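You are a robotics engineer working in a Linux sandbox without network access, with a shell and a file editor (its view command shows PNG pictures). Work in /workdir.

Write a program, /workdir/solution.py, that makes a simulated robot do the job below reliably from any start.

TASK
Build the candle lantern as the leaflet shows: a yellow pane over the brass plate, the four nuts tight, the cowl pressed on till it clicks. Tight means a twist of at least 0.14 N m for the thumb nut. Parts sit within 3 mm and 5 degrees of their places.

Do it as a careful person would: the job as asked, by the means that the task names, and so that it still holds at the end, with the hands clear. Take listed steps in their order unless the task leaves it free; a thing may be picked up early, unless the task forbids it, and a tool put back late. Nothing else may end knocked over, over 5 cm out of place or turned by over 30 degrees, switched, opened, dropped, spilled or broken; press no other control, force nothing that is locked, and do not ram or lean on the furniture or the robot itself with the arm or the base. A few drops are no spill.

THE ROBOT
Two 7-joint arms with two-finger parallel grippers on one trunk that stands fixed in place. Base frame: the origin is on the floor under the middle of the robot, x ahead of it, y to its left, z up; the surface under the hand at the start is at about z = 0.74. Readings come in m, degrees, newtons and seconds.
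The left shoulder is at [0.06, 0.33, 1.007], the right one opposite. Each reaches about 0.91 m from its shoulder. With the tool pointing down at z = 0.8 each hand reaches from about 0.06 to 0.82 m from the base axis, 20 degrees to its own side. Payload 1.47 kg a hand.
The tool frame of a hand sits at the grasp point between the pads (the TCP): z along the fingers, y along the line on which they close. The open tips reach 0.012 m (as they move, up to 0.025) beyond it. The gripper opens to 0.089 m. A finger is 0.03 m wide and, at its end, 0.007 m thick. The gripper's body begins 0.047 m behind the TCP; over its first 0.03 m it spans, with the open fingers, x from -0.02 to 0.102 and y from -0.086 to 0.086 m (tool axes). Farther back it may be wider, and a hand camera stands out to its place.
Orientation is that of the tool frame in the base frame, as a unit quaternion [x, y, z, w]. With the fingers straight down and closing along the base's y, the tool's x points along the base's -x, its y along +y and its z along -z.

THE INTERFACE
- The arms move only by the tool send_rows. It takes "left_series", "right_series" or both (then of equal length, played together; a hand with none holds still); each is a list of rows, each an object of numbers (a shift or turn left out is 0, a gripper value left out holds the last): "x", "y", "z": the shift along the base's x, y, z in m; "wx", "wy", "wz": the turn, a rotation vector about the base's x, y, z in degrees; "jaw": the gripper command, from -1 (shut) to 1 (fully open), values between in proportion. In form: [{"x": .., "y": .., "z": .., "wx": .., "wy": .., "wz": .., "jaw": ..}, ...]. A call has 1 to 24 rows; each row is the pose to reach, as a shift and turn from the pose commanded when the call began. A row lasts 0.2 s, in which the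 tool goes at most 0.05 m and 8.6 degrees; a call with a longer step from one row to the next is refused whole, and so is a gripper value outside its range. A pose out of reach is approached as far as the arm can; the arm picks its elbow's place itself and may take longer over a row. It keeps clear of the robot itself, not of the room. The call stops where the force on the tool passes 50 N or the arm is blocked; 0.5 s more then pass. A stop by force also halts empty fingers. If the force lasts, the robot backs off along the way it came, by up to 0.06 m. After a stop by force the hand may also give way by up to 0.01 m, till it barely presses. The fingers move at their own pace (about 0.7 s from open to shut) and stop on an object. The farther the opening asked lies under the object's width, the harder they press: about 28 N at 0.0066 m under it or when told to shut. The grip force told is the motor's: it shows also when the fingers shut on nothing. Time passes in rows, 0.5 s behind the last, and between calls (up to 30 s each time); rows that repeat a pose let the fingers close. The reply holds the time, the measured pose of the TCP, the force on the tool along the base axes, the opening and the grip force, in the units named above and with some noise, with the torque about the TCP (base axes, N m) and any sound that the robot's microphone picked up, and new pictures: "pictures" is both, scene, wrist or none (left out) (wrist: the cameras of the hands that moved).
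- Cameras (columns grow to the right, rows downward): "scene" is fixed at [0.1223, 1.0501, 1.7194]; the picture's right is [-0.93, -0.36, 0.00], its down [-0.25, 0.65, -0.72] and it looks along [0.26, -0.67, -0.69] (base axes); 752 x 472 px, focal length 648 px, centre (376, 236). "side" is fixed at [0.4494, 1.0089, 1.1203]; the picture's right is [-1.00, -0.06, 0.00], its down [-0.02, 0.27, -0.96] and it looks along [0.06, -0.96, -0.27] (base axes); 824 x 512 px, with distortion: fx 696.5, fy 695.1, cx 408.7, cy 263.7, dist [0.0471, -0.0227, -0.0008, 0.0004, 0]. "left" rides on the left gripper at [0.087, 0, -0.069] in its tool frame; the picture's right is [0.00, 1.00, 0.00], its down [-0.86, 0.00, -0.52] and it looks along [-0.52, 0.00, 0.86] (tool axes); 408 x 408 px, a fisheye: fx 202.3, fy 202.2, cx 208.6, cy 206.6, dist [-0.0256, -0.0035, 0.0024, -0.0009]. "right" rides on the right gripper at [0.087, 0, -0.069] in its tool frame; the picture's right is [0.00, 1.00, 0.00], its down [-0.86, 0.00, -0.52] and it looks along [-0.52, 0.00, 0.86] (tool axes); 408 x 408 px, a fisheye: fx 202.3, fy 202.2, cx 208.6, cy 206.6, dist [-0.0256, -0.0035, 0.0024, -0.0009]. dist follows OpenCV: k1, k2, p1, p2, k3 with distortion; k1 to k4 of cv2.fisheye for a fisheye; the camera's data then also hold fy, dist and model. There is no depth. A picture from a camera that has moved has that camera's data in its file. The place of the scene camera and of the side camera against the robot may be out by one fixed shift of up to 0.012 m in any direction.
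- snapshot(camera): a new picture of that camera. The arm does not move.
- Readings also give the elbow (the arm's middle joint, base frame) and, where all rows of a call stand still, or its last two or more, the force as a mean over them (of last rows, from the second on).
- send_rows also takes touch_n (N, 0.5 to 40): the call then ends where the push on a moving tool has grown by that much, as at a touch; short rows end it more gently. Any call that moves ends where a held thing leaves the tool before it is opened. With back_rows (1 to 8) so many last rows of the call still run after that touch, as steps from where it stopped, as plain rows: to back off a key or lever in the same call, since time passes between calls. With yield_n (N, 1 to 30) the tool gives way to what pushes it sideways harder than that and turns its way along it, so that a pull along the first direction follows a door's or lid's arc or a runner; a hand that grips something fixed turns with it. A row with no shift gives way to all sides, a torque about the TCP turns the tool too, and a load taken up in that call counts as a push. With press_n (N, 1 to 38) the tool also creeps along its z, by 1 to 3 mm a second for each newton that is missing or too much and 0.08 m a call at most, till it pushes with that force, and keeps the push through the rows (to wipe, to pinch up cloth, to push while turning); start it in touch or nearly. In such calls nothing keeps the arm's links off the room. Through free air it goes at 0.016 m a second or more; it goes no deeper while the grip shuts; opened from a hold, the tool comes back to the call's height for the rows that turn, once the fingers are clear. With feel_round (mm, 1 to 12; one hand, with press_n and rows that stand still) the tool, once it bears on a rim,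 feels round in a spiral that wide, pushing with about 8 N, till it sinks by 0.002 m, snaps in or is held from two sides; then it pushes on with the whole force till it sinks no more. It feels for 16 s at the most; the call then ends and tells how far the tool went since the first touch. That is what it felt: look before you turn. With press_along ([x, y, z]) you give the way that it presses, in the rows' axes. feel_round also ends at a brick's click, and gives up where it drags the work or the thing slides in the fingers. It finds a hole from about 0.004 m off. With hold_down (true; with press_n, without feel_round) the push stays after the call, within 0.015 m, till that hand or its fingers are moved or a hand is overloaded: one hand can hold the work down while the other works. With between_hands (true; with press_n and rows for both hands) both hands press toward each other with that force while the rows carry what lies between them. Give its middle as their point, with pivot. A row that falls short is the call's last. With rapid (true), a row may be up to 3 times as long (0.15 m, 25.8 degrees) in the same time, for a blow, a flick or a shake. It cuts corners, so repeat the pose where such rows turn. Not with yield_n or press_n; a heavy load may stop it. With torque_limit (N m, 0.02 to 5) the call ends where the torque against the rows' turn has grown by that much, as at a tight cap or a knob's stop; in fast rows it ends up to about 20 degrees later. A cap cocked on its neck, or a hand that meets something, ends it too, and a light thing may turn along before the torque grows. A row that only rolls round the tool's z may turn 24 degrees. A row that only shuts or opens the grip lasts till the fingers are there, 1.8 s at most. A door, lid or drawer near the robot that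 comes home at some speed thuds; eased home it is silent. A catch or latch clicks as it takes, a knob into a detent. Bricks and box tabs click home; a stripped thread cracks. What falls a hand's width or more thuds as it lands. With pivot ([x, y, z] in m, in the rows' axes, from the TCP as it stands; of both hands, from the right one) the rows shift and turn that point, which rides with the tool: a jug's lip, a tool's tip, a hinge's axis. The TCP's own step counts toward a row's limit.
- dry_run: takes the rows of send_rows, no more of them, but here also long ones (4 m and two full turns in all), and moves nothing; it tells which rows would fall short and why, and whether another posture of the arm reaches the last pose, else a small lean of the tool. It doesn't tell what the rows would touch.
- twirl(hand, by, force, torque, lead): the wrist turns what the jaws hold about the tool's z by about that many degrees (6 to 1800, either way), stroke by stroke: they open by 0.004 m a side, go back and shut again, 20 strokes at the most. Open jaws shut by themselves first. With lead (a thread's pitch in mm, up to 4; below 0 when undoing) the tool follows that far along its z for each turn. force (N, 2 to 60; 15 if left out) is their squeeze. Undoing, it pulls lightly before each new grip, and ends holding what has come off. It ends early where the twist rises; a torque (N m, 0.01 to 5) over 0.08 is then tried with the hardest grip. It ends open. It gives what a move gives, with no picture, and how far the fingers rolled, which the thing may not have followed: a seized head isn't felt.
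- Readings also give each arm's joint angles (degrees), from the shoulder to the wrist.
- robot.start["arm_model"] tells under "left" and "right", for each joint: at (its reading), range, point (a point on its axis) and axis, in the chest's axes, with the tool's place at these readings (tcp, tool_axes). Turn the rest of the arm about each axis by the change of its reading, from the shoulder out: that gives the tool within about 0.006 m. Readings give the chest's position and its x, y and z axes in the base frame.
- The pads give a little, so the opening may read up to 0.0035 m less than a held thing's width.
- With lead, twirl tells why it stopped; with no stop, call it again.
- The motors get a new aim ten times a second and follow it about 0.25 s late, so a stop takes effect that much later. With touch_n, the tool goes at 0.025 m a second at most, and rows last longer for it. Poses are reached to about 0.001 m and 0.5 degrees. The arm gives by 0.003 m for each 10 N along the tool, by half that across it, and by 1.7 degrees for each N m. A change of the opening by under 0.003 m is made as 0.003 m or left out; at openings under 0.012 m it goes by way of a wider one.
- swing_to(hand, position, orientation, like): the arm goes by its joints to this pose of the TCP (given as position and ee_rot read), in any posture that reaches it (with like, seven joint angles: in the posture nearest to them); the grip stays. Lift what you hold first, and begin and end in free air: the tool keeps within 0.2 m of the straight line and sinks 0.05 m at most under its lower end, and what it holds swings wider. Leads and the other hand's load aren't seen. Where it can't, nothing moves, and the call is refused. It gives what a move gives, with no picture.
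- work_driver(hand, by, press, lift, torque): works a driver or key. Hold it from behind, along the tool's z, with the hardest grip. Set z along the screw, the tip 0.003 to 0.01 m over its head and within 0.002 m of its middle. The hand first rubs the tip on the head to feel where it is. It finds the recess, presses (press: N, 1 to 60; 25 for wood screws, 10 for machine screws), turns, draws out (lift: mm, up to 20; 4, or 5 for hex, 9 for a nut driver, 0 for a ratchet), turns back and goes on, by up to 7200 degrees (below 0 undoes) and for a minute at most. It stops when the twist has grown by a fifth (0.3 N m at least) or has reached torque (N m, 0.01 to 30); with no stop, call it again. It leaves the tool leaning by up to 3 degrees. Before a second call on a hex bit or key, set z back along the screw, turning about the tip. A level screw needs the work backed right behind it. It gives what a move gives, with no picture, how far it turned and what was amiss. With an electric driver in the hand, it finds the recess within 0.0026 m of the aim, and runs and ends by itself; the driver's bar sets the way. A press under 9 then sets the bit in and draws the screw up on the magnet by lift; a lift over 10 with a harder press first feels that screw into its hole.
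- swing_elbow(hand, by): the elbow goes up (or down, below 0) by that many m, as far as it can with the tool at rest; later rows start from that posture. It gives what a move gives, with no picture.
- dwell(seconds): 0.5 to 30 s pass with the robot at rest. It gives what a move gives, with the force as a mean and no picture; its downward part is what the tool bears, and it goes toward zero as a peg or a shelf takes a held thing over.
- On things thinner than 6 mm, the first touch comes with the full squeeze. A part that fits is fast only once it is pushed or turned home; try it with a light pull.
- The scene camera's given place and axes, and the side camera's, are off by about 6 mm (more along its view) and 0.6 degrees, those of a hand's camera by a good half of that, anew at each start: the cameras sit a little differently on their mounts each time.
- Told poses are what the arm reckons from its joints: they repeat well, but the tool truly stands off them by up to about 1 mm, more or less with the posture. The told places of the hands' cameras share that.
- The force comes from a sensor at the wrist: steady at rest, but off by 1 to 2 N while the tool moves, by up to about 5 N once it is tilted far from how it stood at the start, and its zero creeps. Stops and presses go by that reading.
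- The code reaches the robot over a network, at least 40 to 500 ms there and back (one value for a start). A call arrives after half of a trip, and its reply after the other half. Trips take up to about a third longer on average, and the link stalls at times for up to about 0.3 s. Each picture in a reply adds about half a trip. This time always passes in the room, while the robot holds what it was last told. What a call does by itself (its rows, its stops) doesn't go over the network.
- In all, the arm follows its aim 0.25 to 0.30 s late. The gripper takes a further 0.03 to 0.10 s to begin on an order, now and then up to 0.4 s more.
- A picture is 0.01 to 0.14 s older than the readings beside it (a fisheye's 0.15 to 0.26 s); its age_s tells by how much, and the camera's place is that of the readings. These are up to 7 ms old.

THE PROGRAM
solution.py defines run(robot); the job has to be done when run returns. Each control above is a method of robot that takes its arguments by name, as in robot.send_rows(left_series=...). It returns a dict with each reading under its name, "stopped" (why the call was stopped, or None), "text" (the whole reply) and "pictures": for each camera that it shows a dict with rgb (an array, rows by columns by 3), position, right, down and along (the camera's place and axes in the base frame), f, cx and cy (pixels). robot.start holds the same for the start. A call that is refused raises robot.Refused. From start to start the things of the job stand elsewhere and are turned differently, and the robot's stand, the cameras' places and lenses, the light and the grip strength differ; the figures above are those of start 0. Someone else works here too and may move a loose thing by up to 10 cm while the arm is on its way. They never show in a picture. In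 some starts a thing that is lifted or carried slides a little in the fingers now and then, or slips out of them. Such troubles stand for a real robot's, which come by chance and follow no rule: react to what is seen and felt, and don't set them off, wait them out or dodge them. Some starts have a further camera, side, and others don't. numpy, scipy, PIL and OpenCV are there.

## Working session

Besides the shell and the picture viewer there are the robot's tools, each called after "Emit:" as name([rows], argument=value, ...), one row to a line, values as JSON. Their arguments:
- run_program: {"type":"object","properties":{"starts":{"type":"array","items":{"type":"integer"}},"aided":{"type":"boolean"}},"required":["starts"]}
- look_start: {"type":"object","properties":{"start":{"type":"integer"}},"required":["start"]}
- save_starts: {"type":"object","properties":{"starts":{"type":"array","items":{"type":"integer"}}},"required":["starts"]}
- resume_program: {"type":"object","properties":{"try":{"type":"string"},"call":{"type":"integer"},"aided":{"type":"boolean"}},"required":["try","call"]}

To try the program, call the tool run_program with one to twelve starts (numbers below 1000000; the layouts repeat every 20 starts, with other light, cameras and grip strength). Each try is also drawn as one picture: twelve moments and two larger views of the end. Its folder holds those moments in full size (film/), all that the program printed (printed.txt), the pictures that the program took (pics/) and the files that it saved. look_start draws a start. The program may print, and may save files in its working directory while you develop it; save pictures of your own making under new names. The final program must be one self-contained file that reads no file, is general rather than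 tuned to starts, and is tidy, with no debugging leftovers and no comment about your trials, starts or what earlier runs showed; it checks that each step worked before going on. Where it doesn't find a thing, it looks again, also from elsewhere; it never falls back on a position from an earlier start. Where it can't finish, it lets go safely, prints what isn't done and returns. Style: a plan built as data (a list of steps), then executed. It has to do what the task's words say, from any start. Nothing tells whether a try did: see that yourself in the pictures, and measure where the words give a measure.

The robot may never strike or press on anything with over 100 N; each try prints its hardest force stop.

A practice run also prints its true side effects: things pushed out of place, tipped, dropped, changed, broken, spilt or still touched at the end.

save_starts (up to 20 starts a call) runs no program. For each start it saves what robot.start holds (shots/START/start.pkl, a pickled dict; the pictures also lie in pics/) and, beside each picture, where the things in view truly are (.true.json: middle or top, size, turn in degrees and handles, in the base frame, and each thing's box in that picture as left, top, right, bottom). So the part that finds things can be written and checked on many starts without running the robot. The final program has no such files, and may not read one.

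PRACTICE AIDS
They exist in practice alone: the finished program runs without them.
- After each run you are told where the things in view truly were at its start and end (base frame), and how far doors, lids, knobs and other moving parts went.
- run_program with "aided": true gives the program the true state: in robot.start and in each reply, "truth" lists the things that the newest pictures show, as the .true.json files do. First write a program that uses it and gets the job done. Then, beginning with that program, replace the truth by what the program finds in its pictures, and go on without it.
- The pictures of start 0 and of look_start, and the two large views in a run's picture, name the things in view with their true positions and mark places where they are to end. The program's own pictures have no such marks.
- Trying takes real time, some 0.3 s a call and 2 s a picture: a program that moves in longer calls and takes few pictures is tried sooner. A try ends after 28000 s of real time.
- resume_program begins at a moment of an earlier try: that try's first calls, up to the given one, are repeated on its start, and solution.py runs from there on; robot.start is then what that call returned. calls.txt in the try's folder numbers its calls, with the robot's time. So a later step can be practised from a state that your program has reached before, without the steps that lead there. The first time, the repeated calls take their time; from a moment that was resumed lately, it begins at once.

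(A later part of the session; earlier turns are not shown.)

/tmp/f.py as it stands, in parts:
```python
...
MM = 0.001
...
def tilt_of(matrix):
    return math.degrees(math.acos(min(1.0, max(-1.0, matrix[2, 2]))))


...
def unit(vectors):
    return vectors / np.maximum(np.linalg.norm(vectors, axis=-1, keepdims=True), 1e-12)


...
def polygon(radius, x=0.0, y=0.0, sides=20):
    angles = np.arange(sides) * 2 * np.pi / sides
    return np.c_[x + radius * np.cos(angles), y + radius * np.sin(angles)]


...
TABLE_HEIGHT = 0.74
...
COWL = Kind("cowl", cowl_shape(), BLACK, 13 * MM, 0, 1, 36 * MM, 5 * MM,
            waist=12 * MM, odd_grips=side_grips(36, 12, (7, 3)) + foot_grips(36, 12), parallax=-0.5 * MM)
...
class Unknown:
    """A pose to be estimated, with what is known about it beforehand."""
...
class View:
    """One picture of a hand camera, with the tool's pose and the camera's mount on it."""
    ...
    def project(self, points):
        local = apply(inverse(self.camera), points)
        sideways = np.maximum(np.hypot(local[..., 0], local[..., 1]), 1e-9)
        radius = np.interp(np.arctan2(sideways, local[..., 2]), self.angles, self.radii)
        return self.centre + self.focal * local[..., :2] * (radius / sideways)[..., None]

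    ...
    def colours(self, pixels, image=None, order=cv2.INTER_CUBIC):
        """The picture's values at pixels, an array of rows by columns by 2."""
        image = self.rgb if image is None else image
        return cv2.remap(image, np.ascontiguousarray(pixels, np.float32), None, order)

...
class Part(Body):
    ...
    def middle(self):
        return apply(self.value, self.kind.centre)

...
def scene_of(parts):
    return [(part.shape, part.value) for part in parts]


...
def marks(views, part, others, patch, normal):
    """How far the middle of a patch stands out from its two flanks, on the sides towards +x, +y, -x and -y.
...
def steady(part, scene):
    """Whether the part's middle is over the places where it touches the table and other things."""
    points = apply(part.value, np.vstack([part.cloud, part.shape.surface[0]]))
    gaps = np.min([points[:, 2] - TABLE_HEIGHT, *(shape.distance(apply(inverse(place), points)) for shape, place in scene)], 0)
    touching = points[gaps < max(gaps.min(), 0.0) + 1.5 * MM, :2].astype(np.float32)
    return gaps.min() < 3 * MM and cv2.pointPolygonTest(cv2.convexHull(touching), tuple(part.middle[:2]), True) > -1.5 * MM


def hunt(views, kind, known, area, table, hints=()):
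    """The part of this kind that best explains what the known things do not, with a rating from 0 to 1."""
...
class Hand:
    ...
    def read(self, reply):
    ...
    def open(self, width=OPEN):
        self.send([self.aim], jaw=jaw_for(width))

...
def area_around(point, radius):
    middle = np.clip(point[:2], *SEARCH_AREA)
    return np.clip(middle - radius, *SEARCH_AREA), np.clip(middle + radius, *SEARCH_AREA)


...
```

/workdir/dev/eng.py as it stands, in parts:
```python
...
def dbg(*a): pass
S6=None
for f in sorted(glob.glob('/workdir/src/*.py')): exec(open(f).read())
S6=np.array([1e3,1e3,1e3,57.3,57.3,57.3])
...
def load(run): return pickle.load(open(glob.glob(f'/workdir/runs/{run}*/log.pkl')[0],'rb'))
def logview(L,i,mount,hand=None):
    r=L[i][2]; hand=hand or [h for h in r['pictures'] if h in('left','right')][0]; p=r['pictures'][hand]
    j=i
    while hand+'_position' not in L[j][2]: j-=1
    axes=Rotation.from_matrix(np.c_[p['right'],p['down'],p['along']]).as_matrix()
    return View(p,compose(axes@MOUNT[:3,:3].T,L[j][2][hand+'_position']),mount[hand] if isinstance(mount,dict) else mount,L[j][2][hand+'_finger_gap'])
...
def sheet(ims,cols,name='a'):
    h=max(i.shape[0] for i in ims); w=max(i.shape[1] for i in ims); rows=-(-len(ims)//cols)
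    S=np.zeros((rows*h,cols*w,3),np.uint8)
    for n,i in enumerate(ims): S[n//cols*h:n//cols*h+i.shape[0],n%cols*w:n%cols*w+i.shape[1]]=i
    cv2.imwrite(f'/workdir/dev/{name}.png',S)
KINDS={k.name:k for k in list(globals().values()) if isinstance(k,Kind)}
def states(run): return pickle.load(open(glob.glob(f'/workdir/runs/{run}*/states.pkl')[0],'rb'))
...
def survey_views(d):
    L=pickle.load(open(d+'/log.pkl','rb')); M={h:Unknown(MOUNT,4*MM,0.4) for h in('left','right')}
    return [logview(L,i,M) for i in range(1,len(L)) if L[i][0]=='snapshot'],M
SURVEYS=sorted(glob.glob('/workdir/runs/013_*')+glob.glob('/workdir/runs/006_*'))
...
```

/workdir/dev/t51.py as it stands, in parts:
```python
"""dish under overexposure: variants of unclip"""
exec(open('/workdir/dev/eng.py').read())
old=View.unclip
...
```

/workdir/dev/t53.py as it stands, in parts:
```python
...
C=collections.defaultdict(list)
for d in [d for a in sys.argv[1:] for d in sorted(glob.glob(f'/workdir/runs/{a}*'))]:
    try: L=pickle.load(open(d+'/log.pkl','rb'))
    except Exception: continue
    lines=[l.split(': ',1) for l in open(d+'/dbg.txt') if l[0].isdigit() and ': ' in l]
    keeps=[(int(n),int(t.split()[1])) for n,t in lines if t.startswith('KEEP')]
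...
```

```bash
cd /workdir && grep -n "def cowl_shape" -A14 src/c_parts.py; sed -n '/^COWL/,+3p' src/c_parts.py; cat src/e_hunt.py; cat > dev/t54.py <<'E'
exec(open('/workdir/dev/eng.py').read())
L=load('037_start301'); st=states('037_start301')[22]
M={h:Unknown(m,4*MM,0.4) for h,(m,_) in zip(('left','right'),st['hands'])}
spots=[(826,(0.79,-0.092)),(829,(0.79,-0.092)),(832,(0.83,-0.02)),(834,(0.83,-0.02)),(843,(0.83,-0.01)),(845,(0.83,-0.01)),(854,(0.825,-0.004))]+[(i,(0.603,-0.079)) for i in range(866,898) if L[i][0]=='snapshot']
ims=[]
for i,s in spots:
    v=logview(L,i,M); p=v.project(np.array([*s,0.75])).round().astype(int)
    r=np.pad(np.asarray(list(L[i][2]['pictures'].values())[0]['rgb']),((60,60),(60,60),(0,0)))
    k=int(0.04*202/math.dist(v.eye,[*s,0.75]))
    c=r[p[1]+60-k:p[1]+60+k,p[0]+60-k:p[0]+60+k,::-1]; c=(255*(c/255)**0.55).astype(np.uint8); c=cv2.resize(c,(220,220),interpolation=cv2.INTER_CUBIC); cv2.putText(c,str(i),(3,15),0,0.5,(0,0,255),1); ims.append(c)
sheet(ims,6)
E
python dev/t54.py
```

```text
67:def cowl_shape():
68-    shape = Shape().drum(BLACK, 15 * MM, 0, 8.3 * MM).drum(BLACK, 17.7 * MM, 8.3 * MM, 18 * MM)
69-    return shape.solid(BLACK, polygon(17.7 * MM), 18 * MM, 24 * MM, polygon(3 * MM), smooth=True)
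70-
71-
72-def dish_shape():
73-    shape = Shape().drum(TIN, 23 * MM, 0.7 * MM, 16 * MM)
74-    return shape.solid(GREY, polygon(20 * MM, sides=32), 3 * MM, 16 * MM + FILM).ring(20 * MM, 16 * MM)
75-
76-
77-def candle_shape():
78-    return Shape().drum(WAX, 18.6 * MM, 2.4 * MM, 44.5 * MM)
79-
80-
81-def post_rack_shape():
COWL = Kind("cowl", cowl_shape(), BLACK, 13 * MM, 0, 1, 36 * MM, 5 * MM,
            waist=12 * MM, odd_grips=side_grips(36, 12, (7, 3)) + foot_grips(36, 12), parallax=-0.5 * MM)
LEAFLET = Kind("leaflet", leaflet_shape(), PAPER, 3 * MM, 180)
POST_RACK = Kind("post rack", post_rack_shape(), PALE, 0, 180)


# ---------------------------------------------------------------------------
# Finding a part that has fallen, whichever way it lies
# ---------------------------------------------------------------------------

ALIKE = [(WOOD, HOLE, COPPER), (BRASS, YELLOW, THREAD), (GREY, TIN), (BLACK, HOLE), (WAX,), (TEAL,)]


class Clues:
    """How much each pixel of a view speaks for a missing part, given the things that are known."""

    def __init__(self, view, colour, scene, table):
        size = view.rgb.shape[1::-1]
        pixels = np.mgrid[0.5:size[0]:2, 0.5:size[1]:2].T
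        rays = view.rays(pixels)
        depth, material, _ = (layer.reshape(rays.shape[:2]) for layer in cast(scene, view.eye, rays.reshape(-1, 3)))
        spots = view.eye[:2] + rays[..., :2] * (TABLE_HEIGHT - view.eye[2]) / np.minimum(rays[..., 2:], -1e-3)
        beyond = ~np.all((spots > table[0]) & (spots < table[1]), -1) & np.isinf(depth)
        alike = [PAPER, *(other for group in ALIKE if colour in group for other in group)]
        explained = cv2.resize(ndimage.binary_dilation(np.isin(material, alike) | beyond).astype(np.float32), size)
        tone, bare = view.tone(colour), view.tone(TABLE) * view.sound
        self.view, self.gain = view, view.clear * (tone * (1.0 - 0.9 * explained) - (1.0 - tone) * (0.4 + 0.6 * bare))
        self.depth = cv2.resize(np.minimum(depth, 9.0).astype(np.float32), size, interpolation=cv2.INTER_NEAREST)

    def at(self, points):
        """The gain at points (rows by columns by 3), which is 0 where they are hidden."""
        pixels = self.view.project(points)
        free = np.linalg.norm(points - self.view.eye, axis=-1) < self.view.colours(pixels, self.depth, cv2.INTER_NEAREST) + 2 * MM
        return self.view.colours(pixels, self.gain, cv2.INTER_LINEAR) * free


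def outline_scores(clues, kind, rotations, centres):
    """For each pose of the part, the gain that its picture takes in."""
    points, normals = kind.shape.surface
    points, normals = (points - kind.centre) @ rotations.transpose(0, 2, 1) + centres[:, None], normals @ rotations.transpose(0, 2, 1)
    total = 0.0
    for clue in clues:
        rays = clue.view.eye - points
        total += (clue.at(points) * np.maximum((normals * unit(rays)).sum(-1), 0.0) / np.maximum((rays ** 2).sum(-1), 0.12 ** 2)).mean(1)
    return total


def rough_poses(clues, kind, area):
    """Poses that suit the clues, the best first: a random search that keeps one for each direction of the part's axis."""
    (x0, y0), (x1, y1) = area
    cells = np.moveaxis(np.mgrid[x0:x1:2 * CELL, y0:y1:2 * CELL, TABLE_HEIGHT + CELL:TABLE_HEIGHT + 0.15:2 * CELL], 0, -1)
    cells = cells.reshape(len(cells), -1, 3)
    odds = np.maximum(sum(clue.at(cells) for clue in clues).ravel(), 0.0) ** 6 + 1e-12
    random, points = np.random.default_rng(0), kind.shape.surface[0] - kind.centre
    rotations = Rotation.random(2000, random).as_matrix()
    centres = random.choice(cells.reshape(-1, 3), 2000, p=odds / odds.sum()) - (rotations @ random.choice(points, 2000)[..., None])[..., 0]
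    corners, radius = kind.shape.corners() - kind.centre, np.linalg.norm(points, axis=1).max()
    for size in np.geomspace(0.4, 0.03, 24):
        centres[:, 2] = np.maximum(centres[:, 2], TABLE_HEIGHT - (rotations[:, 2] @ corners.T).min(1))
        scores = outline_scores(clues, kind, rotations, centres)
        order = np.argsort(-scores)
        best = order[np.sort(np.unique(np.round(1.4 * rotations[order, :, 2]) @ [1, 3, 9], return_index=True)[1])]
        found = [(scores[i], compose(rotations[i], centres[i]) @ pose(*-kind.centre)) for i in best]
        parents = np.r_[best, np.repeat(best, 8), np.repeat(best[:8], 24)]
        steps = random.normal(0, size, (len(parents), 6)) * (random.random((len(parents), 6)) < 0.5)
        steps[:len(best)] = 0
        rotations = Rotation.from_rotvec(steps[:, 3:]).as_matrix() @ rotations[parents]
        centres = centres[parents] + 0.5 * radius * steps[:, :3]
    return found


def laid(kind, place, scene):
    """The nearest pose in which the part lies square on what is under it."""
    centre, up = apply(place, kind.centre), place[2, :3]
    across = unit(up * [1, 1, 0]) if not kind.period else np.eye(3)[np.abs(up[:2]).argmax()] * np.sign(up)
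    axis = UP * np.sign(up[2]) if abs(up[2]) > 0.7 else across
    place = place @ compose(Rotation.align_vectors([up], [axis])[0].as_matrix(), 0.0)
    place = shifted(place, *(centre - apply(place, kind.centre)))
    floor = max(TABLE_HEIGHT, centre[2] - cast(scene, centre, -UP[None])[0][0])
    return shifted(place, z=floor - apply(place, kind.shape.corners())[:, 2].min())


def steady(part, scene):
    """Whether the part's middle is over the places where it touches the table and other things."""
    points = apply(part.value, np.vstack([part.cloud, part.shape.surface[0]]))
    gaps = np.min([points[:, 2] - TABLE_HEIGHT, *(shape.distance(apply(inverse(place), points)) for shape, place in scene)], 0)
    touching = points[gaps < max(gaps.min(), 0.0) + 1.5 * MM, :2].astype(np.float32)
    return gaps.min() < 3 * MM and cv2.pointPolygonTest(cv2.convexHull(touching), tuple(part.middle[:2]), True) > -1.5 * MM


def hunt(views, kind, known, area, table, hints=()):
    """The part of this kind that best explains what the known things do not, with a rating from 0 to 1."""
    scene = scene_of(known)
    clues = [Clues(view, kind.colour, scene, table) for view in views]
    poses = rough_poses(clues, kind, area)
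    plain = sum(0.25 / math.dist(view.eye, poses[0][1][:3, 3]) ** 2 for view in views)      # the score of a part in full view
    best, centre, yaw = max(poses[0][0], 1.0), apply(poses[0][1], kind.centre), yaw_of(poses[0][1])
    leaning = [*hints, *(place for score, place in poses[:8] if score > 0.6 * best)]
    square = [laid(kind, place, scene) for place in [*leaning, downward(*centre, yaw) @ pose(*-kind.centre)]]
    found = []
    for starts, odds in ((leaning, 0.9), (square, 0.96), ([pose(*centre[:2], TABLE_HEIGHT + kind.stand, yaw)], 1.0)):
        for part in (Part(kind, place) for place in starts):
            part.expect(3 * MM, 8) if starts is leaning else part.rest(3 * MM, 10)
            part.views = best_views(views, part, 6)
            fit([(view, [part]) for view in part.views], (), scene, (4.0, 2.5, 1.5, 1.0))
            share = outline_scores(clues, kind, part.value[None, :3, :3], part.middle[None])[0] / best
            buried = sum(np.mean(shape.distance(apply(inverse(place) @ part.value, kind.shape.surface[0])) < -3 * MM) for shape, place in scene)
            part.rating = odds * part.support * np.clip(share, 0.0, 1.0) ** 0.4 * min(1.0, 10 * best / plain) * max(0.0, 1 - 3 * buried)
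            found.append(part)
    part = max(found, key=lambda part: part.rating * (1.0 if steady(part, scene) else 0.8))
    part.value = min((part.value @ flip for flip in kind.flips), key=tilt_of)
    if not kind.period and 10 < tilt_of(part.value) < 170:      # its x axis is to point up
        part.value = part.value @ pose(yaw=math.degrees(math.atan2(part.value[2, 1], part.value[2, 0])))
    dbg("NOTE hunt", part, "tilt", round(tilt_of(part.value)), round(part.rating, 2), round(best / plain, 2), "" if steady(part, scene) else "unsteady", "" if part.rating == max(p.rating for p in found) else "swapped")
    return part
```

View /workdir/dev/a.png

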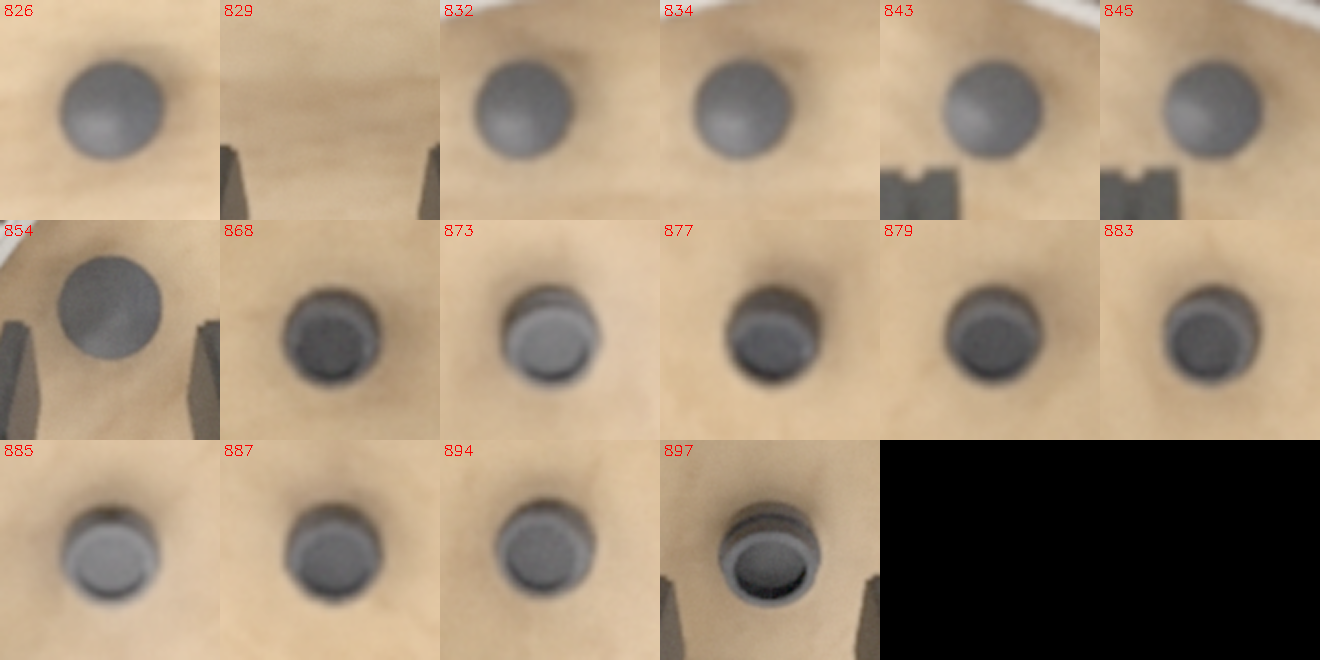

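```bash
cd /workdir && sed -n 1,66p src/c_parts.py; sed -n 100,227p src/c_parts.py
```

```text
# ---------------------------------------------------------------------------
# The kit and the gripper
# ---------------------------------------------------------------------------

TABLE_HEIGHT = 0.74
HALF, PLATE_TOP, ROD, ROD_TOP = 62 * MM, 16 * MM, 46 * MM, 123 * MM
POST_LENGTH, PANE_HEIGHT, FRAME_THICKNESS = 90 * MM, 86 * MM, 10 * MM
CORNERS = [(ROD, ROD), (-ROD, ROD), (-ROD, -ROD), (ROD, -ROD)]
FILM = 0.05 * MM


def square(half, x=0.0, y=0.0):
    return rectangle(half, half, x, y)


def base_shape():
    shape = Shape().block(WOOD, square(HALF), 0, PLATE_TOP)
    for x, y in CORNERS:
        shape.drum(BRASS, 2.05 * MM, PLATE_TOP, 111 * MM, x, y, rims=False)
        shape.drum(THREAD, 2.45 * MM, 111 * MM, ROD_TOP - MM, x, y)
    return shape


def post_shape():
    """The grooves are in the faces towards +x and +y."""
    h, w, d = 10 * MM, 2.22 * MM, 6 * MM
    shape = Shape()
    for x0, x1, y0, y1 in [(-h, d, -h, d), (d, h, -h, -w), (d, h, w, h), (-h, -w, d, h), (w, d, d, h)]:
        shape.solid(WOOD, rectangle((x1 - x0) / 2, (y1 - y0) / 2, (x0 + x1) / 2, (y0 + y1) / 2), 0, POST_LENGTH)
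    section = [(h, h), (w, h), (w, d), (-w, d), (-w, h), (-h, h), (-h, -h), (h, -h), (h, -w), (d, -w), (d, w), (h, w)]
    shape.cage(np.array(section), 0, POST_LENGTH)
    return shape.solid(HOLE, polygon(3.1 * MM), -FILM, POST_LENGTH + FILM).ring(3.1 * MM, POST_LENGTH)


def pane_shape(colour):
    chamfer = 3 * MM
    wide, narrow = rectangle(39.4 * MM, 1.4 * MM), rectangle(39.4 * MM - chamfer, 1.4 * MM)
    shape = Shape().block(colour, narrow, 0, chamfer, wide).block(colour, wide, PANE_HEIGHT - chamfer, PANE_HEIGHT, narrow)
    shape.lines += [(np.r_[corner, chamfer], np.r_[corner, PANE_HEIGHT - chamfer]) for corner in wide]
    return shape.solid(colour, wide, chamfer, PANE_HEIGHT - chamfer)


def frame_shape():
    window, shape = 32 * MM, Shape()
    for middle in ((HALF + window) / 2, -(HALF + window) / 2):
        shape.solid(WOOD, rectangle((HALF - window) / 2, HALF, middle, 0), 0, FRAME_THICKNESS)
        shape.solid(WOOD, rectangle(window, (HALF - window) / 2, 0, middle), 0, FRAME_THICKNESS)
    for x, y in CORNERS:
        hole = square(3.35 * MM, x, y)
        shape.solid(HOLE, hole, 0, FRAME_THICKNESS + FILM).outline(hole, FRAME_THICKNESS)
    return shape.cage(square(HALF), 0, FRAME_THICKNESS).cage(square(window), 0, FRAME_THICKNESS)


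def nut_shape():
    shape = Shape().drum(BRASS, 7 * MM, 0, 4 * MM).drum(BRASS, 11 * MM, 4 * MM, 14 * MM)
    return shape.solid(HOLE, polygon(2.5 * MM), -FILM, 14 * MM + FILM).ring(2.5 * MM, 14 * MM)


def hood_shape():
    shape = Shape().block(COPPER, square(30.5 * MM), 0, 6 * MM).block(COPPER, square(35 * MM), 6 * MM, 8.3 * MM)
    shape.block(COPPER, square(35 * MM), 8.3 * MM, 30 * MM, square(13 * MM))
    return shape.drum(COPPER, 11.8 * MM, 30 * MM, 49.3 * MM)


        def slab(half_x, inner, outer):
            return rectangle(half_x, (outer - inner) / 2, 0, side * ((gap + inner + outer) / 2))

        shape.solid(ROBOT, slab(0.016, 0.0, 0.0075), tip - 0.04, tip)
        shape.solid(ROBOT, slab(0.016, 0.003, 0.012), tip - 0.05, tip - 0.009)
        shape.solid(ROBOT, slab(0.02, 0.004, 0.052 - 0.12 * gap), -0.08, -0.035)
        shape.solid(ROBOT, slab(0.02, 0.004, 0.05), -0.04, tip - 0.038, slab(0.018, 0.004, 0.02))
    shape.solid(ROBOT, rectangle(0.04, 0.05), -0.075, -0.045, rectangle(0.022, 0.05))
    shape.solid(ROBOT, rectangle(0.04, 0.05), -0.25, -0.075)
    shape.solid(ROBOT, rectangle(0.02, 0.018, 0.086), -0.25, -0.05)
    return shape.solid(ROBOT, rectangle(0.068, 0.03, 0.008), -0.25, -0.09)


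def leaflet_shape():
    """The leaflet and the room behind it; its lower edge runs along y, and it leans back towards +x."""
    return Shape().block(PAPER, rectangle(0.12, 0.205, 0.12), 0, 0.26, rectangle(0.05, 0.205, 0.19))


@dataclass(eq=False)
class Grip:
    """A pose of the tool in the frame of a part."""
    place: np.ndarray
    width: float            # between the pads
    room: float = 16 * MM   # how much wider the fingers open to pass the part
    doubt: float = 0.0      # counts against it when a grip is chosen


def can_stand(tool, width):
    """Whether a part can be stood on the table by a tool that has this pose in the part's frame."""
    return lean_of(tool) < MOST_LEAN and apply(tool, gripper_shape(width).corners())[:, 2].min() > -5 * MM


ROUND, SIDES = tuple(range(0, 360, 15)), (0, 90, 180, 270)
MOST_LEAN = 46.0
SIDEWAYS = turn([0, -90, 0])


def grips_round(tips, width, headings, *more):
    """The grips whose fingertips have the pose tips, turned about the part's axis."""
    return [Grip(pose(yaw=heading) @ drawn_back(tips, tip_reach(width)), width, *more) for heading in headings]


def side_grips(width, waist, digs, headings=ROUND, room=12 * MM):
    """Grips that leave the part free above its waist; the fingertips pass its axis by one of digs, best by the first."""
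    return [grip for rank, dig in enumerate(digs) for grip in
            grips_round(pose(-dig * MM, 0, waist * MM - 15 * MM) @ SIDEWAYS @ pose(yaw=180), width * MM, headings, room, 3.0 + 3 * rank)]


def foot_grips(width, waist, headings=ROUND):
    return grips_round(pose(z=waist * MM), width * MM, headings, 16 * MM, 3.0)


@dataclass(eq=False)
class Kind:
    """A sort of part: how it is recognised, and how it is gripped."""
    name: str
    shape: Shape
    colour: int
    level: float            # the height at which its section tells it best
    period: float           # the turn about the upright after which it is the same again; 0 if it is round
    count: int = 1
    width: float = 0.0      # between the pads
    tips: float = 0.0       # the fingertips' height above its foot
    headings: tuple = ROUND
    offsets: tuple = (0.0,)
    stand: float = 0.0      # the height of its foot in its rack
    waist: float = 0.0      # the height that parts the fingers of two hands when one gives it to the other
    odd_grips: list = ()    # for when it lies on its side or upside down
    flip_axis: tuple = ()   # half a turn about this axis leaves it the same
    parallax: float = 0.0   # what the camera's slanted view puts its aim out by, along the tool's x

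    def __post_init__(self):
        self.height = self.shape.corners()[:, 2].max()
        self.centre = UP * self.height / 2
        self.flips = [np.eye(4)]
        if self.flip_axis:
            self.flips.append(pose(*self.centre) @ turn(180 * unit(np.array(self.flip_axis))) @ pose(*-self.centre))

    def grips(self, lean=0.0, above=0.0):
        """Its grips from above, with the fingertips no lower than above."""
        tips = max(above, self.tips) + 0.015 * abs(math.sin(math.radians(lean)))
        return [grip for offset in self.offsets
                for grip in grips_round(downward(0, offset, tips, 0) @ turn([0, lean, 0]), self.width, self.headings)]

    def pinches(self):
        """Grips from every direction on any two of its sides, for where there is no room for the others."""
        grips, points, room = [], self.shape.edge_points(self.centre, MM)[0], 8 * MM
        for heading, angle in itertools.product(SIDES if self.period else ROUND[::2], ROUND):
            frame = pose(yaw=heading) @ turn([0, angle, 0])
            local = apply(inverse(frame), points)
            width = round(np.ptp(local[:, 1]), 4)
            x, _, z = local[np.abs(local[:, 1]) > width / 2 - 0.2 * MM].T       # what the pads can touch
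            offsets = np.linspace(x.min() - 2 * MM, x.max() + 2 * MM, 3 + int(np.ptp(x) / 0.03))
            for offset, dig in itertools.product(offsets, (20, 13, 7)):
                padded = np.abs(x - offset) < 14 * MM
                place = frame @ pose(offset, 0, z[padded].min(initial=1.0) + dig * MM - tip_reach(width))
                if padded.any() and width < 0.08 and gripper_shape(width + room).distance(apply(inverse(place), points[::4])).min() > MM:
                    grips.append(Grip(place, width, room, 17 - dig / 4 + 2 * (offset in offsets[[0, -1]]) - 4 * can_stand(place, width)))
        return sorted(grips, key=lambda grip: grip.doubt)


DIAGONAL = ROD * math.sqrt(2)
PANE = dict(level=72 * MM, period=180, count=2, width=3 * MM, tips=50 * MM, headings=(0, 180), stand=8 * MM,
            waist=48 * MM, flip_axis=(0, 1, 0),
            odd_grips=[*side_grips(78.8, 48, (7, 2.8), (90, 270), 7 * MM), *side_grips(78.8, 28, (7, 2.8), (90, 270), 7 * MM),
                       *side_grips(3, 46, (-15, -28), (0, 180))])
BASE = Kind("base", base_shape(), WOOD, 10 * MM, 90, 1, 4.5 * MM, 85 * MM, (45, 135, 225, 315), (DIAGONAL, -DIAGONAL))
DISH = Kind("dish", dish_shape(), GREY, 13 * MM, 0, 1, 46 * MM, 6 * MM,
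            waist=7.5 * MM, odd_grips=side_grips(46, 7.5, (10,)) + foot_grips(46, 7.5))
CANDLE = Kind("candle", candle_shape(), WAX, 30 * MM, 0, 1, 38 * MM, 17 * MM,
              waist=21 * MM, odd_grips=side_grips(38, 21, (12, 5)) + foot_grips(38, 21))
POST = Kind("post", post_shape(), WOOD, 70 * MM, 360, 4, 20 * MM, 52 * MM, SIDES, stand=10 * MM, waist=48 * MM, flip_axis=(1, 1, 0),
            odd_grips=side_grips(20, 48, (7, 0), SIDES) + side_grips(20, 22, (7, 0), SIDES))
YELLOW_PANE = Kind("yellow pane", pane_shape(YELLOW), YELLOW, **PANE)
TEAL_PANE = Kind("teal pane", pane_shape(TEAL), TEAL, **PANE)
FRAME = Kind("frame", frame_shape(), WOOD, 7 * MM, 90, 1, 30 * MM, 1.5 * MM, SIDES, (47 * MM, -47 * MM), flip_axis=(1, 1, 0),
             odd_grips=grips_round(pose(36 * MM, 0, 5 * MM) @ SIDEWAYS @ pose(yaw=90), 10 * MM, SIDES, 16 * MM, 3.0))
NUT = Kind("nut", nut_shape(), BRASS, 10 * MM, 0, 4, 22 * MM, 3.5 * MM,
           waist=8.5 * MM, odd_grips=side_grips(22, 8.5, (7,)) + foot_grips(22, 8.5), parallax=0.8 * MM)
HOOD = Kind("hood", hood_shape(), COPPER, 8 * MM, 90, 1, 24 * MM, 33 * MM,
            waist=18 * MM, odd_grips=side_grips(70, 18, (0, -15), SIDES) + foot_grips(70, 18, SIDES))
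COWL = Kind("cowl", cowl_shape(), BLACK, 13 * MM, 0, 1, 36 * MM, 5 * MM,
            waist=12 * MM, odd_grips=side_grips(36, 12, (7, 3)) + foot_grips(36, 12), parallax=-0.5 * MM)
LEAFLET = Kind("leaflet", leaflet_shape(), PAPER, 3 * MM, 180)
POST_RACK = Kind("post rack", post_rack_shape(), PALE, 0, 180)
PANE_RACK = Kind("pane rack", Shape().block(PALE, rectangle(44.5 * MM, 68 * MM), 0, 20 * MM), PALE, 0, 180)
PANES, RACKS = (YELLOW_PANE, TEAL_PANE), (POST_RACK, PANE_RACK)
```

```bash
cd /workdir && cat > dev/t55.py <<'E'
"""crops of the close looks at one kind of part: t55.py kind runs"""
exec(open('/workdir/dev/eng.py').read())
import re
ims=[]
for d in [d for a in sys.argv[2:] for d in sorted(glob.glob(f'/workdir/runs/{a}*'))][:6]:
    rn=d.split('/')[-1]; L=load(rn); st=states(rn)[1]
    M={h:Unknown(m,4*MM,0.4) for h,(m,_) in zip(('left','right'),st['hands'])}
    for l in [l for l in open(d+'/dbg.txt') if f'sight [{sys.argv[1]}' in l][:2]:
        i=int(l.split(':')[0]); s=np.array([float(x) for x in re.search(r'\[([-\d. ]+)\] yaw',l).group(1).split()])/1000+KINDS[sys.argv[1]].centre
        v=logview(L,i,M); p=v.project(s).round().astype(int)
        r=np.pad(np.asarray(list(L[i][2]['pictures'].values())[0]['rgb']),((99,99),(99,99),(0,0)))
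        k=int(0.04*202/math.dist(v.eye,s))
        c=r[p[1]+99-k:p[1]+99+k,p[0]+99-k:p[0]+99+k,::-1]; c=cv2.resize(c,(200,200),interpolation=cv2.INTER_CUBIC); cv2.putText(c,str(i),(3,15),0,0.5,(0,0,255),1); ims.append(c)
sheet(ims[::2]+ims[1::2],6)
E
python dev/t55.py candle 037; grep -l "hunt \[candle" runs/*/dbg.txt | tr '\n' ' '; echo; grep -h "hunt \[candle" runs/0{1,2}*/dbg.txt | cut -c1-150 | head -20; cat dev/x4.py | head -60
```

```text
runs/024_start101/dbg.txt runs/024_start106/dbg.txt runs/024_start109/dbg.txt runs/025_start81/dbg.txt runs/026_start117/dbg.txt runs/029_start155/dbg.txt runs/036_start274/dbg.txt 
97: NOTE hunt [candle [ 710.81 -410.05  739.74] yaw 143.86 n [-0.    0.01] sup 0.96/303] tilt 0 0.95 1.03
107: NOTE hunt [candle [ 710.66 -410.03  739.73] yaw -90.81 n [-0.01  0.01] sup 0.89/521] tilt 0 0.89 1
79: NOTE hunt [candle [ 609.56 -310.37  739.73] yaw -140.04 n [-0.01  0.  ] sup 0.97/298] tilt 0 0.96 1
89: NOTE hunt [candle [ 609.6  -310.22  739.55] yaw -151.17 n [-0.01  0.01] sup 0.97/513] tilt 0 0.96 1
71: NOTE hunt [candle [269.11  10.8  739.8 ] yaw -162.71 n [-0. -0.] sup 0.98/313] tilt 0 0.97 1.03
81: NOTE hunt [candle [268.84  10.04 739.52] yaw -174.98 n [0.01 0.01] sup 0.92/525] tilt 0 0.91 1.05
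104: NOTE hunt [candle [ 589.   -334.18  739.95] yaw -94.23 n [0.   0.01] sup 1.00/305] tilt 0 0.99 1.02
117: NOTE hunt [candle [ 589.06 -334.19  739.71] yaw -153.95 n [-0.01  0.02] sup 0.99/495] tilt 0 0.98 1.01
82: NOTE hunt [candle [440.45  27.13 739.65] yaw -105.54 n [0.01 0.02] sup 0.97/317] tilt 0 0.97 1.06
92: NOTE hunt [candle [440.43  26.88 739.48] yaw 170.28 n [0.01 0.02] sup 0.93/533] tilt 0 0.93 1.05
69: NOTE hunt [candle [420.36 155.29 739.94] yaw -84.71 n [-0.    0.01] sup 0.98/309] tilt 0 0.97 1.06  
79: NOTE hunt [candle [420.58 155.03 739.68] yaw -103.96 n [-0.    0.03] sup 0.96/514] tilt 0 0.95 1.04  

_rng=None
def rng_of(robot):
    global _rng
    if _rng is None: _rng=np.random.default_rng(int(abs(robot.start['left_position'][0])*1e5)+int(abs(robot.start['right_position'][1])*1e4)+int(np.asarray(robot.start['pictures']['scene']['rgb']).sum())%1000)
    return _rng
def _drop(b,hand,seat,place,tilt=0.7):
    rng,part=rng_of(b.robot),hand.held
    b.park(b.other(hand))
    goal=at_height(b.base.value@place@inverse(part.value),hand.aim[2,3])
    if seat.kind in (NUT,HOOD,COWL,DISH,CANDLE) and rng.random()<tilt:
        hand.send(hand.line(hand.aim,shifted(hand.aim,z=0.03)@turn([0,-rng.uniform(35,60),0]),0.04)); goal=compose(hand.aim[:3,:3],goal[:3,3]+[0,0,0.03])
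    path=hand.line(hand.aim,goal,0.04)[:20]; n=int(rng.integers(0,max(1,len(path)*2//3)))
    rows=[dict(zip(("x","y","z","wx","wy","wz"),np.concatenate(difference(g,hand.aim)).tolist())) for g in path[:n+2]]
    for r in rows[n:]: r['jaw']=jaw_for(part.kind.width+0.02)
    hand.held=None
    hand.read(b.robot.send_rows(**{hand.name+'_series':rows+rows[-1:]*2}))
    hand.move(unleaned(hand.tool))
    dbg('DROP made',part.kind.name,hand.tool[:3,3])
    raise Lost(f"made drop of {part.kind.name}",part,hand.tool[:3,3])

_insert=Builder.insert; _seen=set()
def _ins(b,hand,seat,place):
    if id(seat) not in _seen:
        _seen.add(id(seat))
        if rng_of(b.robot).random()<0.3: _drop(b,hand,seat,place,0.4)
    _insert(b,hand,seat,place)
Builder.insert=_ins
```

View /workdir/dev/a.png

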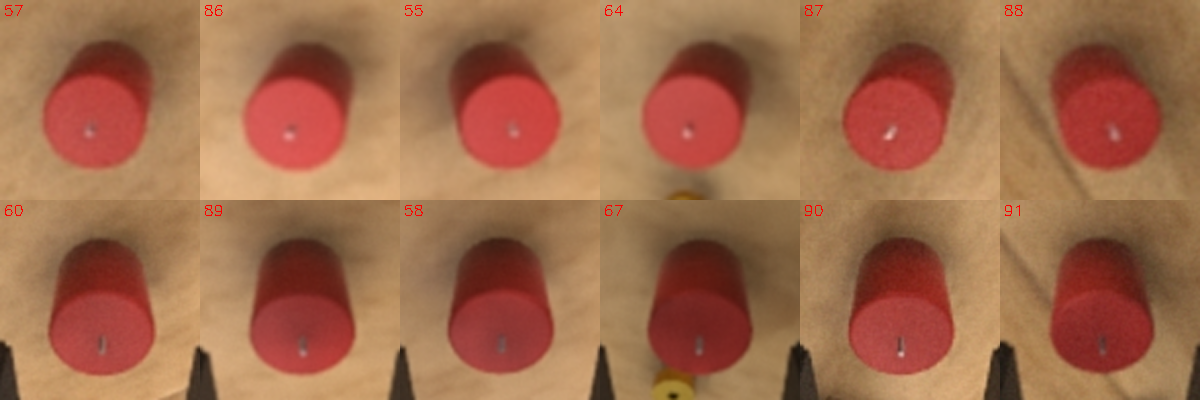

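```bash
cd /workdir && grep -n "def surface" -B1 -A16 src/b_shapes.py; cat > dev/t56.py <<'E'
exec(open('/workdir/dev/eng.py').read().replace("exec(open(f).read())","exec(open(f).read().replace('            found.append(part)\\n    part = max','            found.append(part); part.share=share\\n    global FOUND; FOUND=found\\n    part = max'))"))
L=load('037_start301'); st=states('037_start301')[22]
M={h:Unknown(m,4*MM,0.4) for h,(m,_) in zip(('left','right'),st['hands'])}
known=[Part(KINDS[n],v) for n,v,s in st['parts'] if n!='cowl']
for idx,spot in (((832,),(0.83,-0.02)),((843,845),(0.83,-0.01)),((868,873,877),(0.6,-0.08)),((868,873,877,879,883,885,887),(0.6,-0.08))):
    views=[logview(L,i,M) for i in idx]
    p=hunt(views,COWL,known,area_around(np.array(spot),0.1),st['table']); print(idx,[v.eye for v in views][:2])
    print(*[f"t{tilt_of(q.value):.0f} sup{q.support:.2f} sh{q.share:.2f} r{q.rating:.2f}{'' if steady(q,scene_of(known)) else 'u'} z{q.middle[2]*1000:.0f}|" for q in sorted(FOUND,key=lambda q:-q.rating)[:7]+FOUND[-1:]])
E
python dev/t56.py; grep -h "hunt \[cowl" runs/0{1,2,3}*/dbg.txt | sed -E 's/yaw [-0-9.]+ n \[[^]]*\] //' | cut -c1-100 | head -40
```

```text
82-    @functools.cached_property
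83:    def surface(self):
84-        """Points strewn evenly over the outside, and the normals there."""
85-        corners, skin = self.corners(), 0.5 * MM
86-        points = np.random.default_rng(0).uniform(corners.min(0) - skin, corners.max(0) + skin, (40000, 3))
87-        points = points[np.abs(self.distance(points) - skin / 2) < skin / 2][:360]
88-        slopes = [self.distance(points + 1e-6 * axis) - self.distance(points) for axis in np.eye(3)]
89-        return points, unit(np.transpose(slopes))
90-
91-    def edge_points(self, eye, step):
92-        """Points along all edges for a camera at eye, their directions, and the edge that each is on."""
93-        lines = list(self.lines)
94-        for x, y, z0, z1, radius in self.drums:
95-            distance = math.hypot(eye[0] - x, eye[1] - y)
96-            if distance > 1.2 * radius:
97-                for sign in (1, -1):
98-                    angle = math.atan2(eye[1] - y, eye[0] - x) + sign * math.acos(radius / distance)
99-                    foot = [x + radius * math.cos(angle), y + radius * math.sin(angle)]
(832,) [array([ 0.82, -0.09,  1.06])]
t119 sup1.00 sh0.99 r0.90 z753| t118 sup0.98 sh0.99 r0.88 z753| t0 sup1.00 sh0.67 r0.85 z752| t134 sup0.96 sh0.95 r0.85 z753| t137 sup0.94 sh0.97 r0.84 z755| t117 sup0.88 sh0.97 r0.79 z756| t118 sup0.85 sh0.97 r0.75 z755| t0 sup1.00 sh0.67 r0.85 z752|
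(843, 845) [array([0.81, 0.01, 1.06]), array([0.81, 0.01, 1.06])]
t129 sup0.97 sh0.98 r0.86 z750| t129 sup0.96 sh0.98 r0.86 z750| t128 sup0.93 sh0.97 r0.82 z750| t0 sup1.00 sh0.61 r0.82 z752| t128 sup0.93 sh0.93 r0.81 z750| t138 sup0.93 sh0.93 r0.81 z751| t127 sup0.92 sh0.92 r0.80 z751| t0 sup1.00 sh0.61 r0.82 z752|
(868, 873, 877) [array([ 0.5 , -0.06,  1.03]), array([ 0.64, -0.2 ,  1.02])]
t0 sup0.98 sh0.79 r0.89 z752| t180 sup0.93 sh0.89 r0.86 z752| t153 sup0.96 sh0.98 r0.86 z751| t180 sup0.93 sh0.88 r0.84 z752| t153 sup0.94 sh0.98 r0.84 z751| t180 sup0.92 sh0.88 r0.84 z752| t180 sup0.92 sh0.88 r0.84 z752| t0 sup0.98 sh0.79 r0.89 z752|
(868, 873, 877, 879, 883, 885, 887) [array([ 0.5 , -0.06,  1.03]), array([ 0.64, -0.2 ,  1.02])]
t0 sup0.90 sh0.82 r0.84 z752| t180 sup0.91 sh0.87 r0.83 z752| t180 sup0.91 sh0.87 r0.83 z752| t180 sup0.90 sh0.87 r0.82 z752| t180 sup0.90 sh0.88 r0.82 z752| t180 sup0.90 sh0.87 r0.82 z752| t155 sup0.92 sh0.97 r0.82 z750| t0 sup0.90 sh0.82 r0.84 z752|
51: NOTE hunt [cowl [172.29 -61.61 834.27] sup 0.09/243] tilt 12 0.08 2.3 0.9895
71: NOTE hunt [cowl [438.72 307.11 810.51] sup 0.44/91] tilt 71 0.38 3 0.566
82: NOTE hunt [cowl [436.85 303.97 812.87] sup 0.28/233] tilt 75 0.24 8.9 0.4955
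120: NOTE hunt [cowl [149.19 216.42 849.57] sup 0.12/191] tilt 157 0.1 1.8 0.9837
152: NOTE hunt [cowl [671.39  28.89 764.  ] sup 0.00/0] tilt 180 0 1 0
172: NOTE hunt [cowl [439.58 306.89 812.36] sup 0.34/101] tilt 68 0.29 2.9 0.5353
183: NOTE hunt [cowl [436.99 303.4  814.16] sup 0.30/260] tilt 76 0.25 9.1 0.4905
225: NOTE hunt [cowl [ 148.19 -138.27  740.  ] sup 0.12/193] tilt 0 0.09 2.7 0.9849
247: NOTE hunt [cowl [438.11 306.84 812.54] sup 0.41/96] tilt 70 0.35 3 0.5442
258: NOTE hunt [cowl [438.3  306.49 812.94] sup 0.29/225] tilt 72 0.25 9.1 0.4999
287: NOTE hunt [cowl [229.29 207.82 820.41] sup 0.20/122] tilt 50 0.17 1 0.9978
302: NOTE hunt [cowl [145.87 142.27 885.66] sup 0.11/306] tilt 163 0.1 4.3 0.9871
321: NOTE hunt [cowl [435.87 311.73 789.11] sup 0.36/55] tilt 90 0.25 3.7 0.5183
332: NOTE hunt [cowl [436.03 305.27 813.1 ] sup 0.32/239] tilt 70 0.27 10.7 0.5264
367: NOTE hunt [cowl [673.65  25.71 764.  ] sup 0.00/0] tilt 180 0 1 0
386: NOTE hunt [cowl [437.6  304.74 808.29] sup 0.32/91] tilt 66 0.27 3.2 0.5839
398: NOTE hunt [cowl [435.46 309.91 803.53] sup 0.31/217] tilt 91 0.24 8.5 0.5218
438: NOTE hunt [cowl [532.57  35.82 763.99] sup 0.14/111] tilt 180 0 1 0.05472
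457: NOTE hunt [cowl [440.5  305.71 811.37] sup 0.37/110] tilt 68 0.3 3.2 0.5398
468: NOTE hunt [cowl [454.48 310.72 813.15] sup 0.32/194] tilt 116 0.27 8.3 0.464
501: NOTE hunt [cowl [ 404.92 -106.29  763.97] sup 0.22/157] tilt 180 0 1 0.001721
521: NOTE hunt [cowl [439.52 305.34 811.29] sup 0.32/95] tilt 67 0.26 3 0.546
533: NOTE hunt [cowl [455.81 306.34 814.47] sup 0.30/184] tilt 109 0.26 8.4 0.4594
562: NOTE hunt [cowl [546.    31.15 764.5 ] sup 0.19/93] tilt 96 0.03 1 0.4594
581: NOTE hunt [cowl [452.96 312.24 812.96] sup 0.30/73] tilt 115 0.25 3.4 0.5949
593: NOTE hunt [cowl [453.06 314.45 811.91] sup 0.26/216] tilt 107 0.23 8.3 0.4624
637: NOTE hunt [cowl [ 146.21 -192.63  739.93] sup 0.13/199] tilt 0 0.1 2.2 0.9991
133: NOTE hunt [cowl [573.61 123.47 761.67] sup 0.97/89] tilt 160 0.79 3.3 0.5874
143: NOTE hunt [cowl [572.39 122.17 761.43] sup 0.93/205] tilt 159 0.8 8.6 0.6991
310: NOTE hunt [cowl [563.27 127.97 739.4 ] sup 0.98/221] tilt 0 0.93 9.4 0.7584
321: NOTE hunt [cowl [563.3  127.89 739.08] sup 0.96/368] tilt 0 0.91 20.6 0.7894
345: NOTE hunt [cowl [470.04 157.1  764.21] sup 1.00/212] tilt 180 0.94 11.3 0.8236
354: NOTE hunt [cowl [470.   157.12 763.99] sup 0.99/353] tilt 180 0.92 22.9 0.7973
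587: NOTE hunt [cowl [ 459.54 -221.74  739.43] sup 0.97/201] tilt 0 0.89 10.2 0.8039
600: NOTE hunt [cowl [ 460.04 -221.67  739.29] sup 0.92/363] tilt 0 0.87 22.3 0.8292
756: NOTE hunt [cowl [ 473.13 -245.19  739.88] sup 0.99/152] tilt 0 0.92 3.8 0.6898
766: NOTE hunt [cowl [ 473.26 -245.14  739.76] sup 1.00/327] tilt 0 0.95 16.6 0.7696
1051: NOTE hunt [cowl [521.78  10.72 739.78] sup 0.93/140] tilt 0 0.88 7 0.8195
1061: NOTE hunt [cowl [521.95  10.81 739.52] sup 0.92/297] tilt 0 0.87 17 0.8295
1254: NOTE hunt [cowl [566.86 -57.05 753.04] sup 0.97/209] tilt 70 0.85 8.1 0.8152
```

```bash
cd /workdir && grep -H "hunt \[candle" runs/*/dbg.txt | grep -v "tilt 0 " | sed -E 's/yaw [-0-9.]+ n \[[^]]*\] //' | cut -c6-120 | head; grep -H "hunt \[cowl" runs/*/dbg.txt | grep -E "sup (0.9|1.0|0.8)" | sed -E 's/yaw [-0-9.]+ n \[[^]]*\] //; s/dbg.txt//; s/NOTE hunt .cowl//; s/\.[0-9]+ / /g' | cut -c6-90 | awk 'NR%2==0' | head -40; grep -c "DROP made candle" runs/*/dbg.txt | grep -v ":0"
```

```text
036_start274/dbg.txt:367: NOTE hunt [candle [551.36 -14.41 813.9 ] sup 0.49/365] tilt 180 0.45 1  
021_start77/:143:  [572 122 761.43] sup 0.93/205] tilt 159 0 8 0.6991
021_start77/:321:  [563  127 739.08] sup 0.96/368] tilt 0 0 20 0.7894
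021_start77/:354:  [470.   157 763.99] sup 0.99/353] tilt 180 0 22 0.7973
021_start77/:600:  [ 460 -221  739.29] sup 0.92/363] tilt 0 0 22 0.8292
021_start77/:766:  [ 473 -245  739.76] sup 1.00/327] tilt 0 0 16 0.7696
023_start87/:1061:  [521  10 739.52] sup 0.92/297] tilt 0 0 17 0.8295
023_start87/:1264:  [567 -57 753.27] sup 0.97/274] tilt 70 0 17 0.8415
024_start108/:743:  [ 355 -243  739.38] sup 0.99/307] tilt 0 0 0.78
028_start157/:752:  [517 200 739.53] sup 1.00/303] tilt 0 0 0  
037_start301/:834:  [831 -19  758.57] sup 0.98/100] tilt 121 0 0  
037_start301/:845:  [824  -4 757 ] sup 0.96/96] tilt 128 0 0  
037_start301/:887:  [603 -78 739.61] sup 0.88/300] tilt 0 0 0  
```

```bash
cd /workdir && cat runs/0{24,25,26,27,28,29,30,31,37}_*/printed.txt | grep Trouble | sed -E "s/Trouble in step '[^']*': //" | sort | uniq -c | sort -rn; for d in runs/0{24,25,26,27,28,29,30,31,37}_*/; do grep -h "slipped" $d/printed.txt | sed -E "s/Trouble in step '([^']*)'.*/\1/" | cut -d' ' -f1-2 | tr '\n' ',' | sed "s|^|$(basename $d | cut -c10-):|"; echo -n " "; done | tr -s ' '; ls -d runs/0{24,25,26,27,28,29,30,31,37}_* | wc -l
```

```text
     14 the nut slipped out of the fingers.
     11 the nut is not where it was.
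      8 the cowl does not click.
      7 the hood slipped out of the fingers.
      7 the cowl does not go in.
      5 the frame slipped out of the fingers.
      4 the dish is not where it was.
      4 the candle is not where it was.
      3 the frame is not where it was.
      3 the fingers met something on the way to the nut.
      2 the post slipped out of the fingers.
      2 the cowl is not where it was.
      1 the yellow pane does not go in.
      1 the right hand was stopped: stopped in row 5 (right hand): the arm was blocked; the commanded pose is now the measured one.
      1 the right hand was stopped: stopped in row 3 (right hand): the arm was blocked (forearm on something outside); the commanded pose is now the measured one.
      1 the right hand was stopped: stopped in row 2 (right hand): the arm was blocked (forearm on something outside); the commanded pose is now the measured one.
      1 the right hand was stopped: stopped in row 1 (right hand): the arm was blocked (forearm on something outside); the commanded pose is now the measured one.
      1 the nut is not between the fingers.
      1 the hood is not where it was.
100:trouble: the, 101:trouble: the, 106:trouble: the,trouble: the,trouble: the, 112:trouble: the, 115:trouble: the, 50:trouble: the, 58:trouble: the, 61:trouble: the, 62:trouble: the,trouble: the, 64:trouble: the,trouble: the, 79:trouble: the, 117:trouble: the,trouble: the, 119:trouble: the,trouble: the,trouble: the, 120:trouble: the,trouble: the, 145:post 2,nut 3, 151:the hood, 153:the hood, 159:post 2,nut 2,nut 2, 161:the hood, 161:the hood, 165:the frame, 167:nut 2,nut 2,nut 2,nut 4, 168:nut 4, 202:nut 1, 205:nut 2, 206:nut 2, 207:the hood, 208:the frame, 211:nut 1, 224:the frame,the frame,the frame,nut 1, 301:nut 4, 304:the hood, 305:the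 hood, 108
```

```bash
cd /workdir && cat > dev/t57.py <<'E'
"""collect close views of candle and cowl"""
exec(open('/workdir/dev/eng.py').read())
import re
out=[]
for d in sorted(glob.glob('/workdir/runs/02[1-9]_*')+glob.glob('/workdir/runs/03[67]_*')):
    rn=d.split('/')[-1]
    try: L=load(rn); st=states(rn)[1]
    except Exception: continue
    M={h:Unknown(m[0],4*MM,0.4) for h,m in zip(('left','right'),st['hands'])}
    lines=open(d+'/dbg.txt').readlines()
    for l,n in zip(lines,lines[1:]):
        m=re.match(r'(\d+): sight \[(candle|cowl) \[([-\d. ]+)\] yaw \S+ n \[([-\d. ]+)\]',l)
        if m and ' shut' in n and np.abs([float(x) for x in m.group(4).split()]).max()<3:
            i=int(m.group(1)); s=np.array([float(x) for x in m.group(3).split()])/1000
            v=logview(L,i,M); v.rgb=v.rgb.astype(np.float16); v.sound=None
            out.append((rn,i,m.group(2),s,v.__dict__))
pickle.dump(out,open('/tmp/marks.pkl','wb')); print(len(out))
E
python dev/t57.py
cat > dev/t58.py <<'E'
exec(open('/workdir/dev/eng.py').read())
D=pickle.load(open('/tmp/marks.pkl','rb')); R={}
def measure(v,top,radius):
    spots=top+np.array([[(*p,0) for p in polygon(r,sides=32)] for r in np.arange(0,radius+1e-6,0.5*MM)])
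    light=np.log(v.colours(v.project(spots))[...,1].clip(1))
    steps=np.abs(light[4:]-light[:-4]).max(0)
    return np.percentile(steps,[50,75,90,100])
for rn,i,k,s,vd in D:
    v=View.__new__(View); v.__dict__=vd; v.rgb=v.rgb.astype(np.float32); K=KINDS[k]
    top=np.array([*s[:2],TABLE_HEIGHT+K.height])
    if k=='candle':
        R.setdefault('wick',[]).append((measure(v,top,9*MM),rn,i))
        away=unit((v.eye-top)*[1,1,0])
        R.setdefault('plain',[]).append((measure(v,top+9*MM*away,6*MM),rn,i))
    else: R.setdefault('hollow' if (rn=='037_start301' or s[2]>0.755) else 'dome',[]).append((measure(v,top,14*MM),rn,i))
for k,v in R.items():
    a=np.array([x[0] for x in v]); print(k,len(a),'min',a.min(0),'p5',np.percentile(a,5,axis=0),'med',np.median(a,0),'p95',np.percentile(a,95,axis=0),'max',a.max(0),[x[1:] for x in sorted(v,key=lambda x:x[0][1]*(1 if k in('wick','hollow') else -1))[:3]])
E
python dev/t58.py
```

```text
233
wick 102 min [0.05 0.07 0.09 0.12] p5 [0.06 0.08 0.14 0.26] med [0.12 0.16 0.25 0.55] p95 [0.33 0.38 0.49 1.  ] max [0.51 0.54 0.71 1.35] [('021_start70', 53), ('028_start164', 84), ('029_start167', 65)]
plain 102 min [0.03 0.03 0.04 0.05] p5 [0.03 0.04 0.05 0.05] med [0.06 0.07 0.09 0.11] p95 [0.11 0.13 0.17 0.21] max [0.13 0.17 0.21 0.31] [('036_start274', 315), ('027_start148', 72), ('037_start305', 91)]
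dome 118 min [0.09 0.11 0.14 0.19] p5 [0.12 0.16 0.22 0.25] med [0.19 0.61 0.7  0.79] p95 [0.29 0.82 0.98 1.11] max [0.9  1.5  2.61 3.73] [('023_start87', 1240), ('023_start87', 1069), ('023_start87', 1094)]
hollow 13 min [0.82 1.22 1.36 1.64] p5 [0.86 1.23 1.39 1.67] med [1.07 2.07 2.73 3.85] p95 [2.35 3.09 3.7  4.11] max [2.4  3.28 3.7  4.12] [('037_start301', 1706), ('037_start301', 1046), ('037_start301', 1360)]
```

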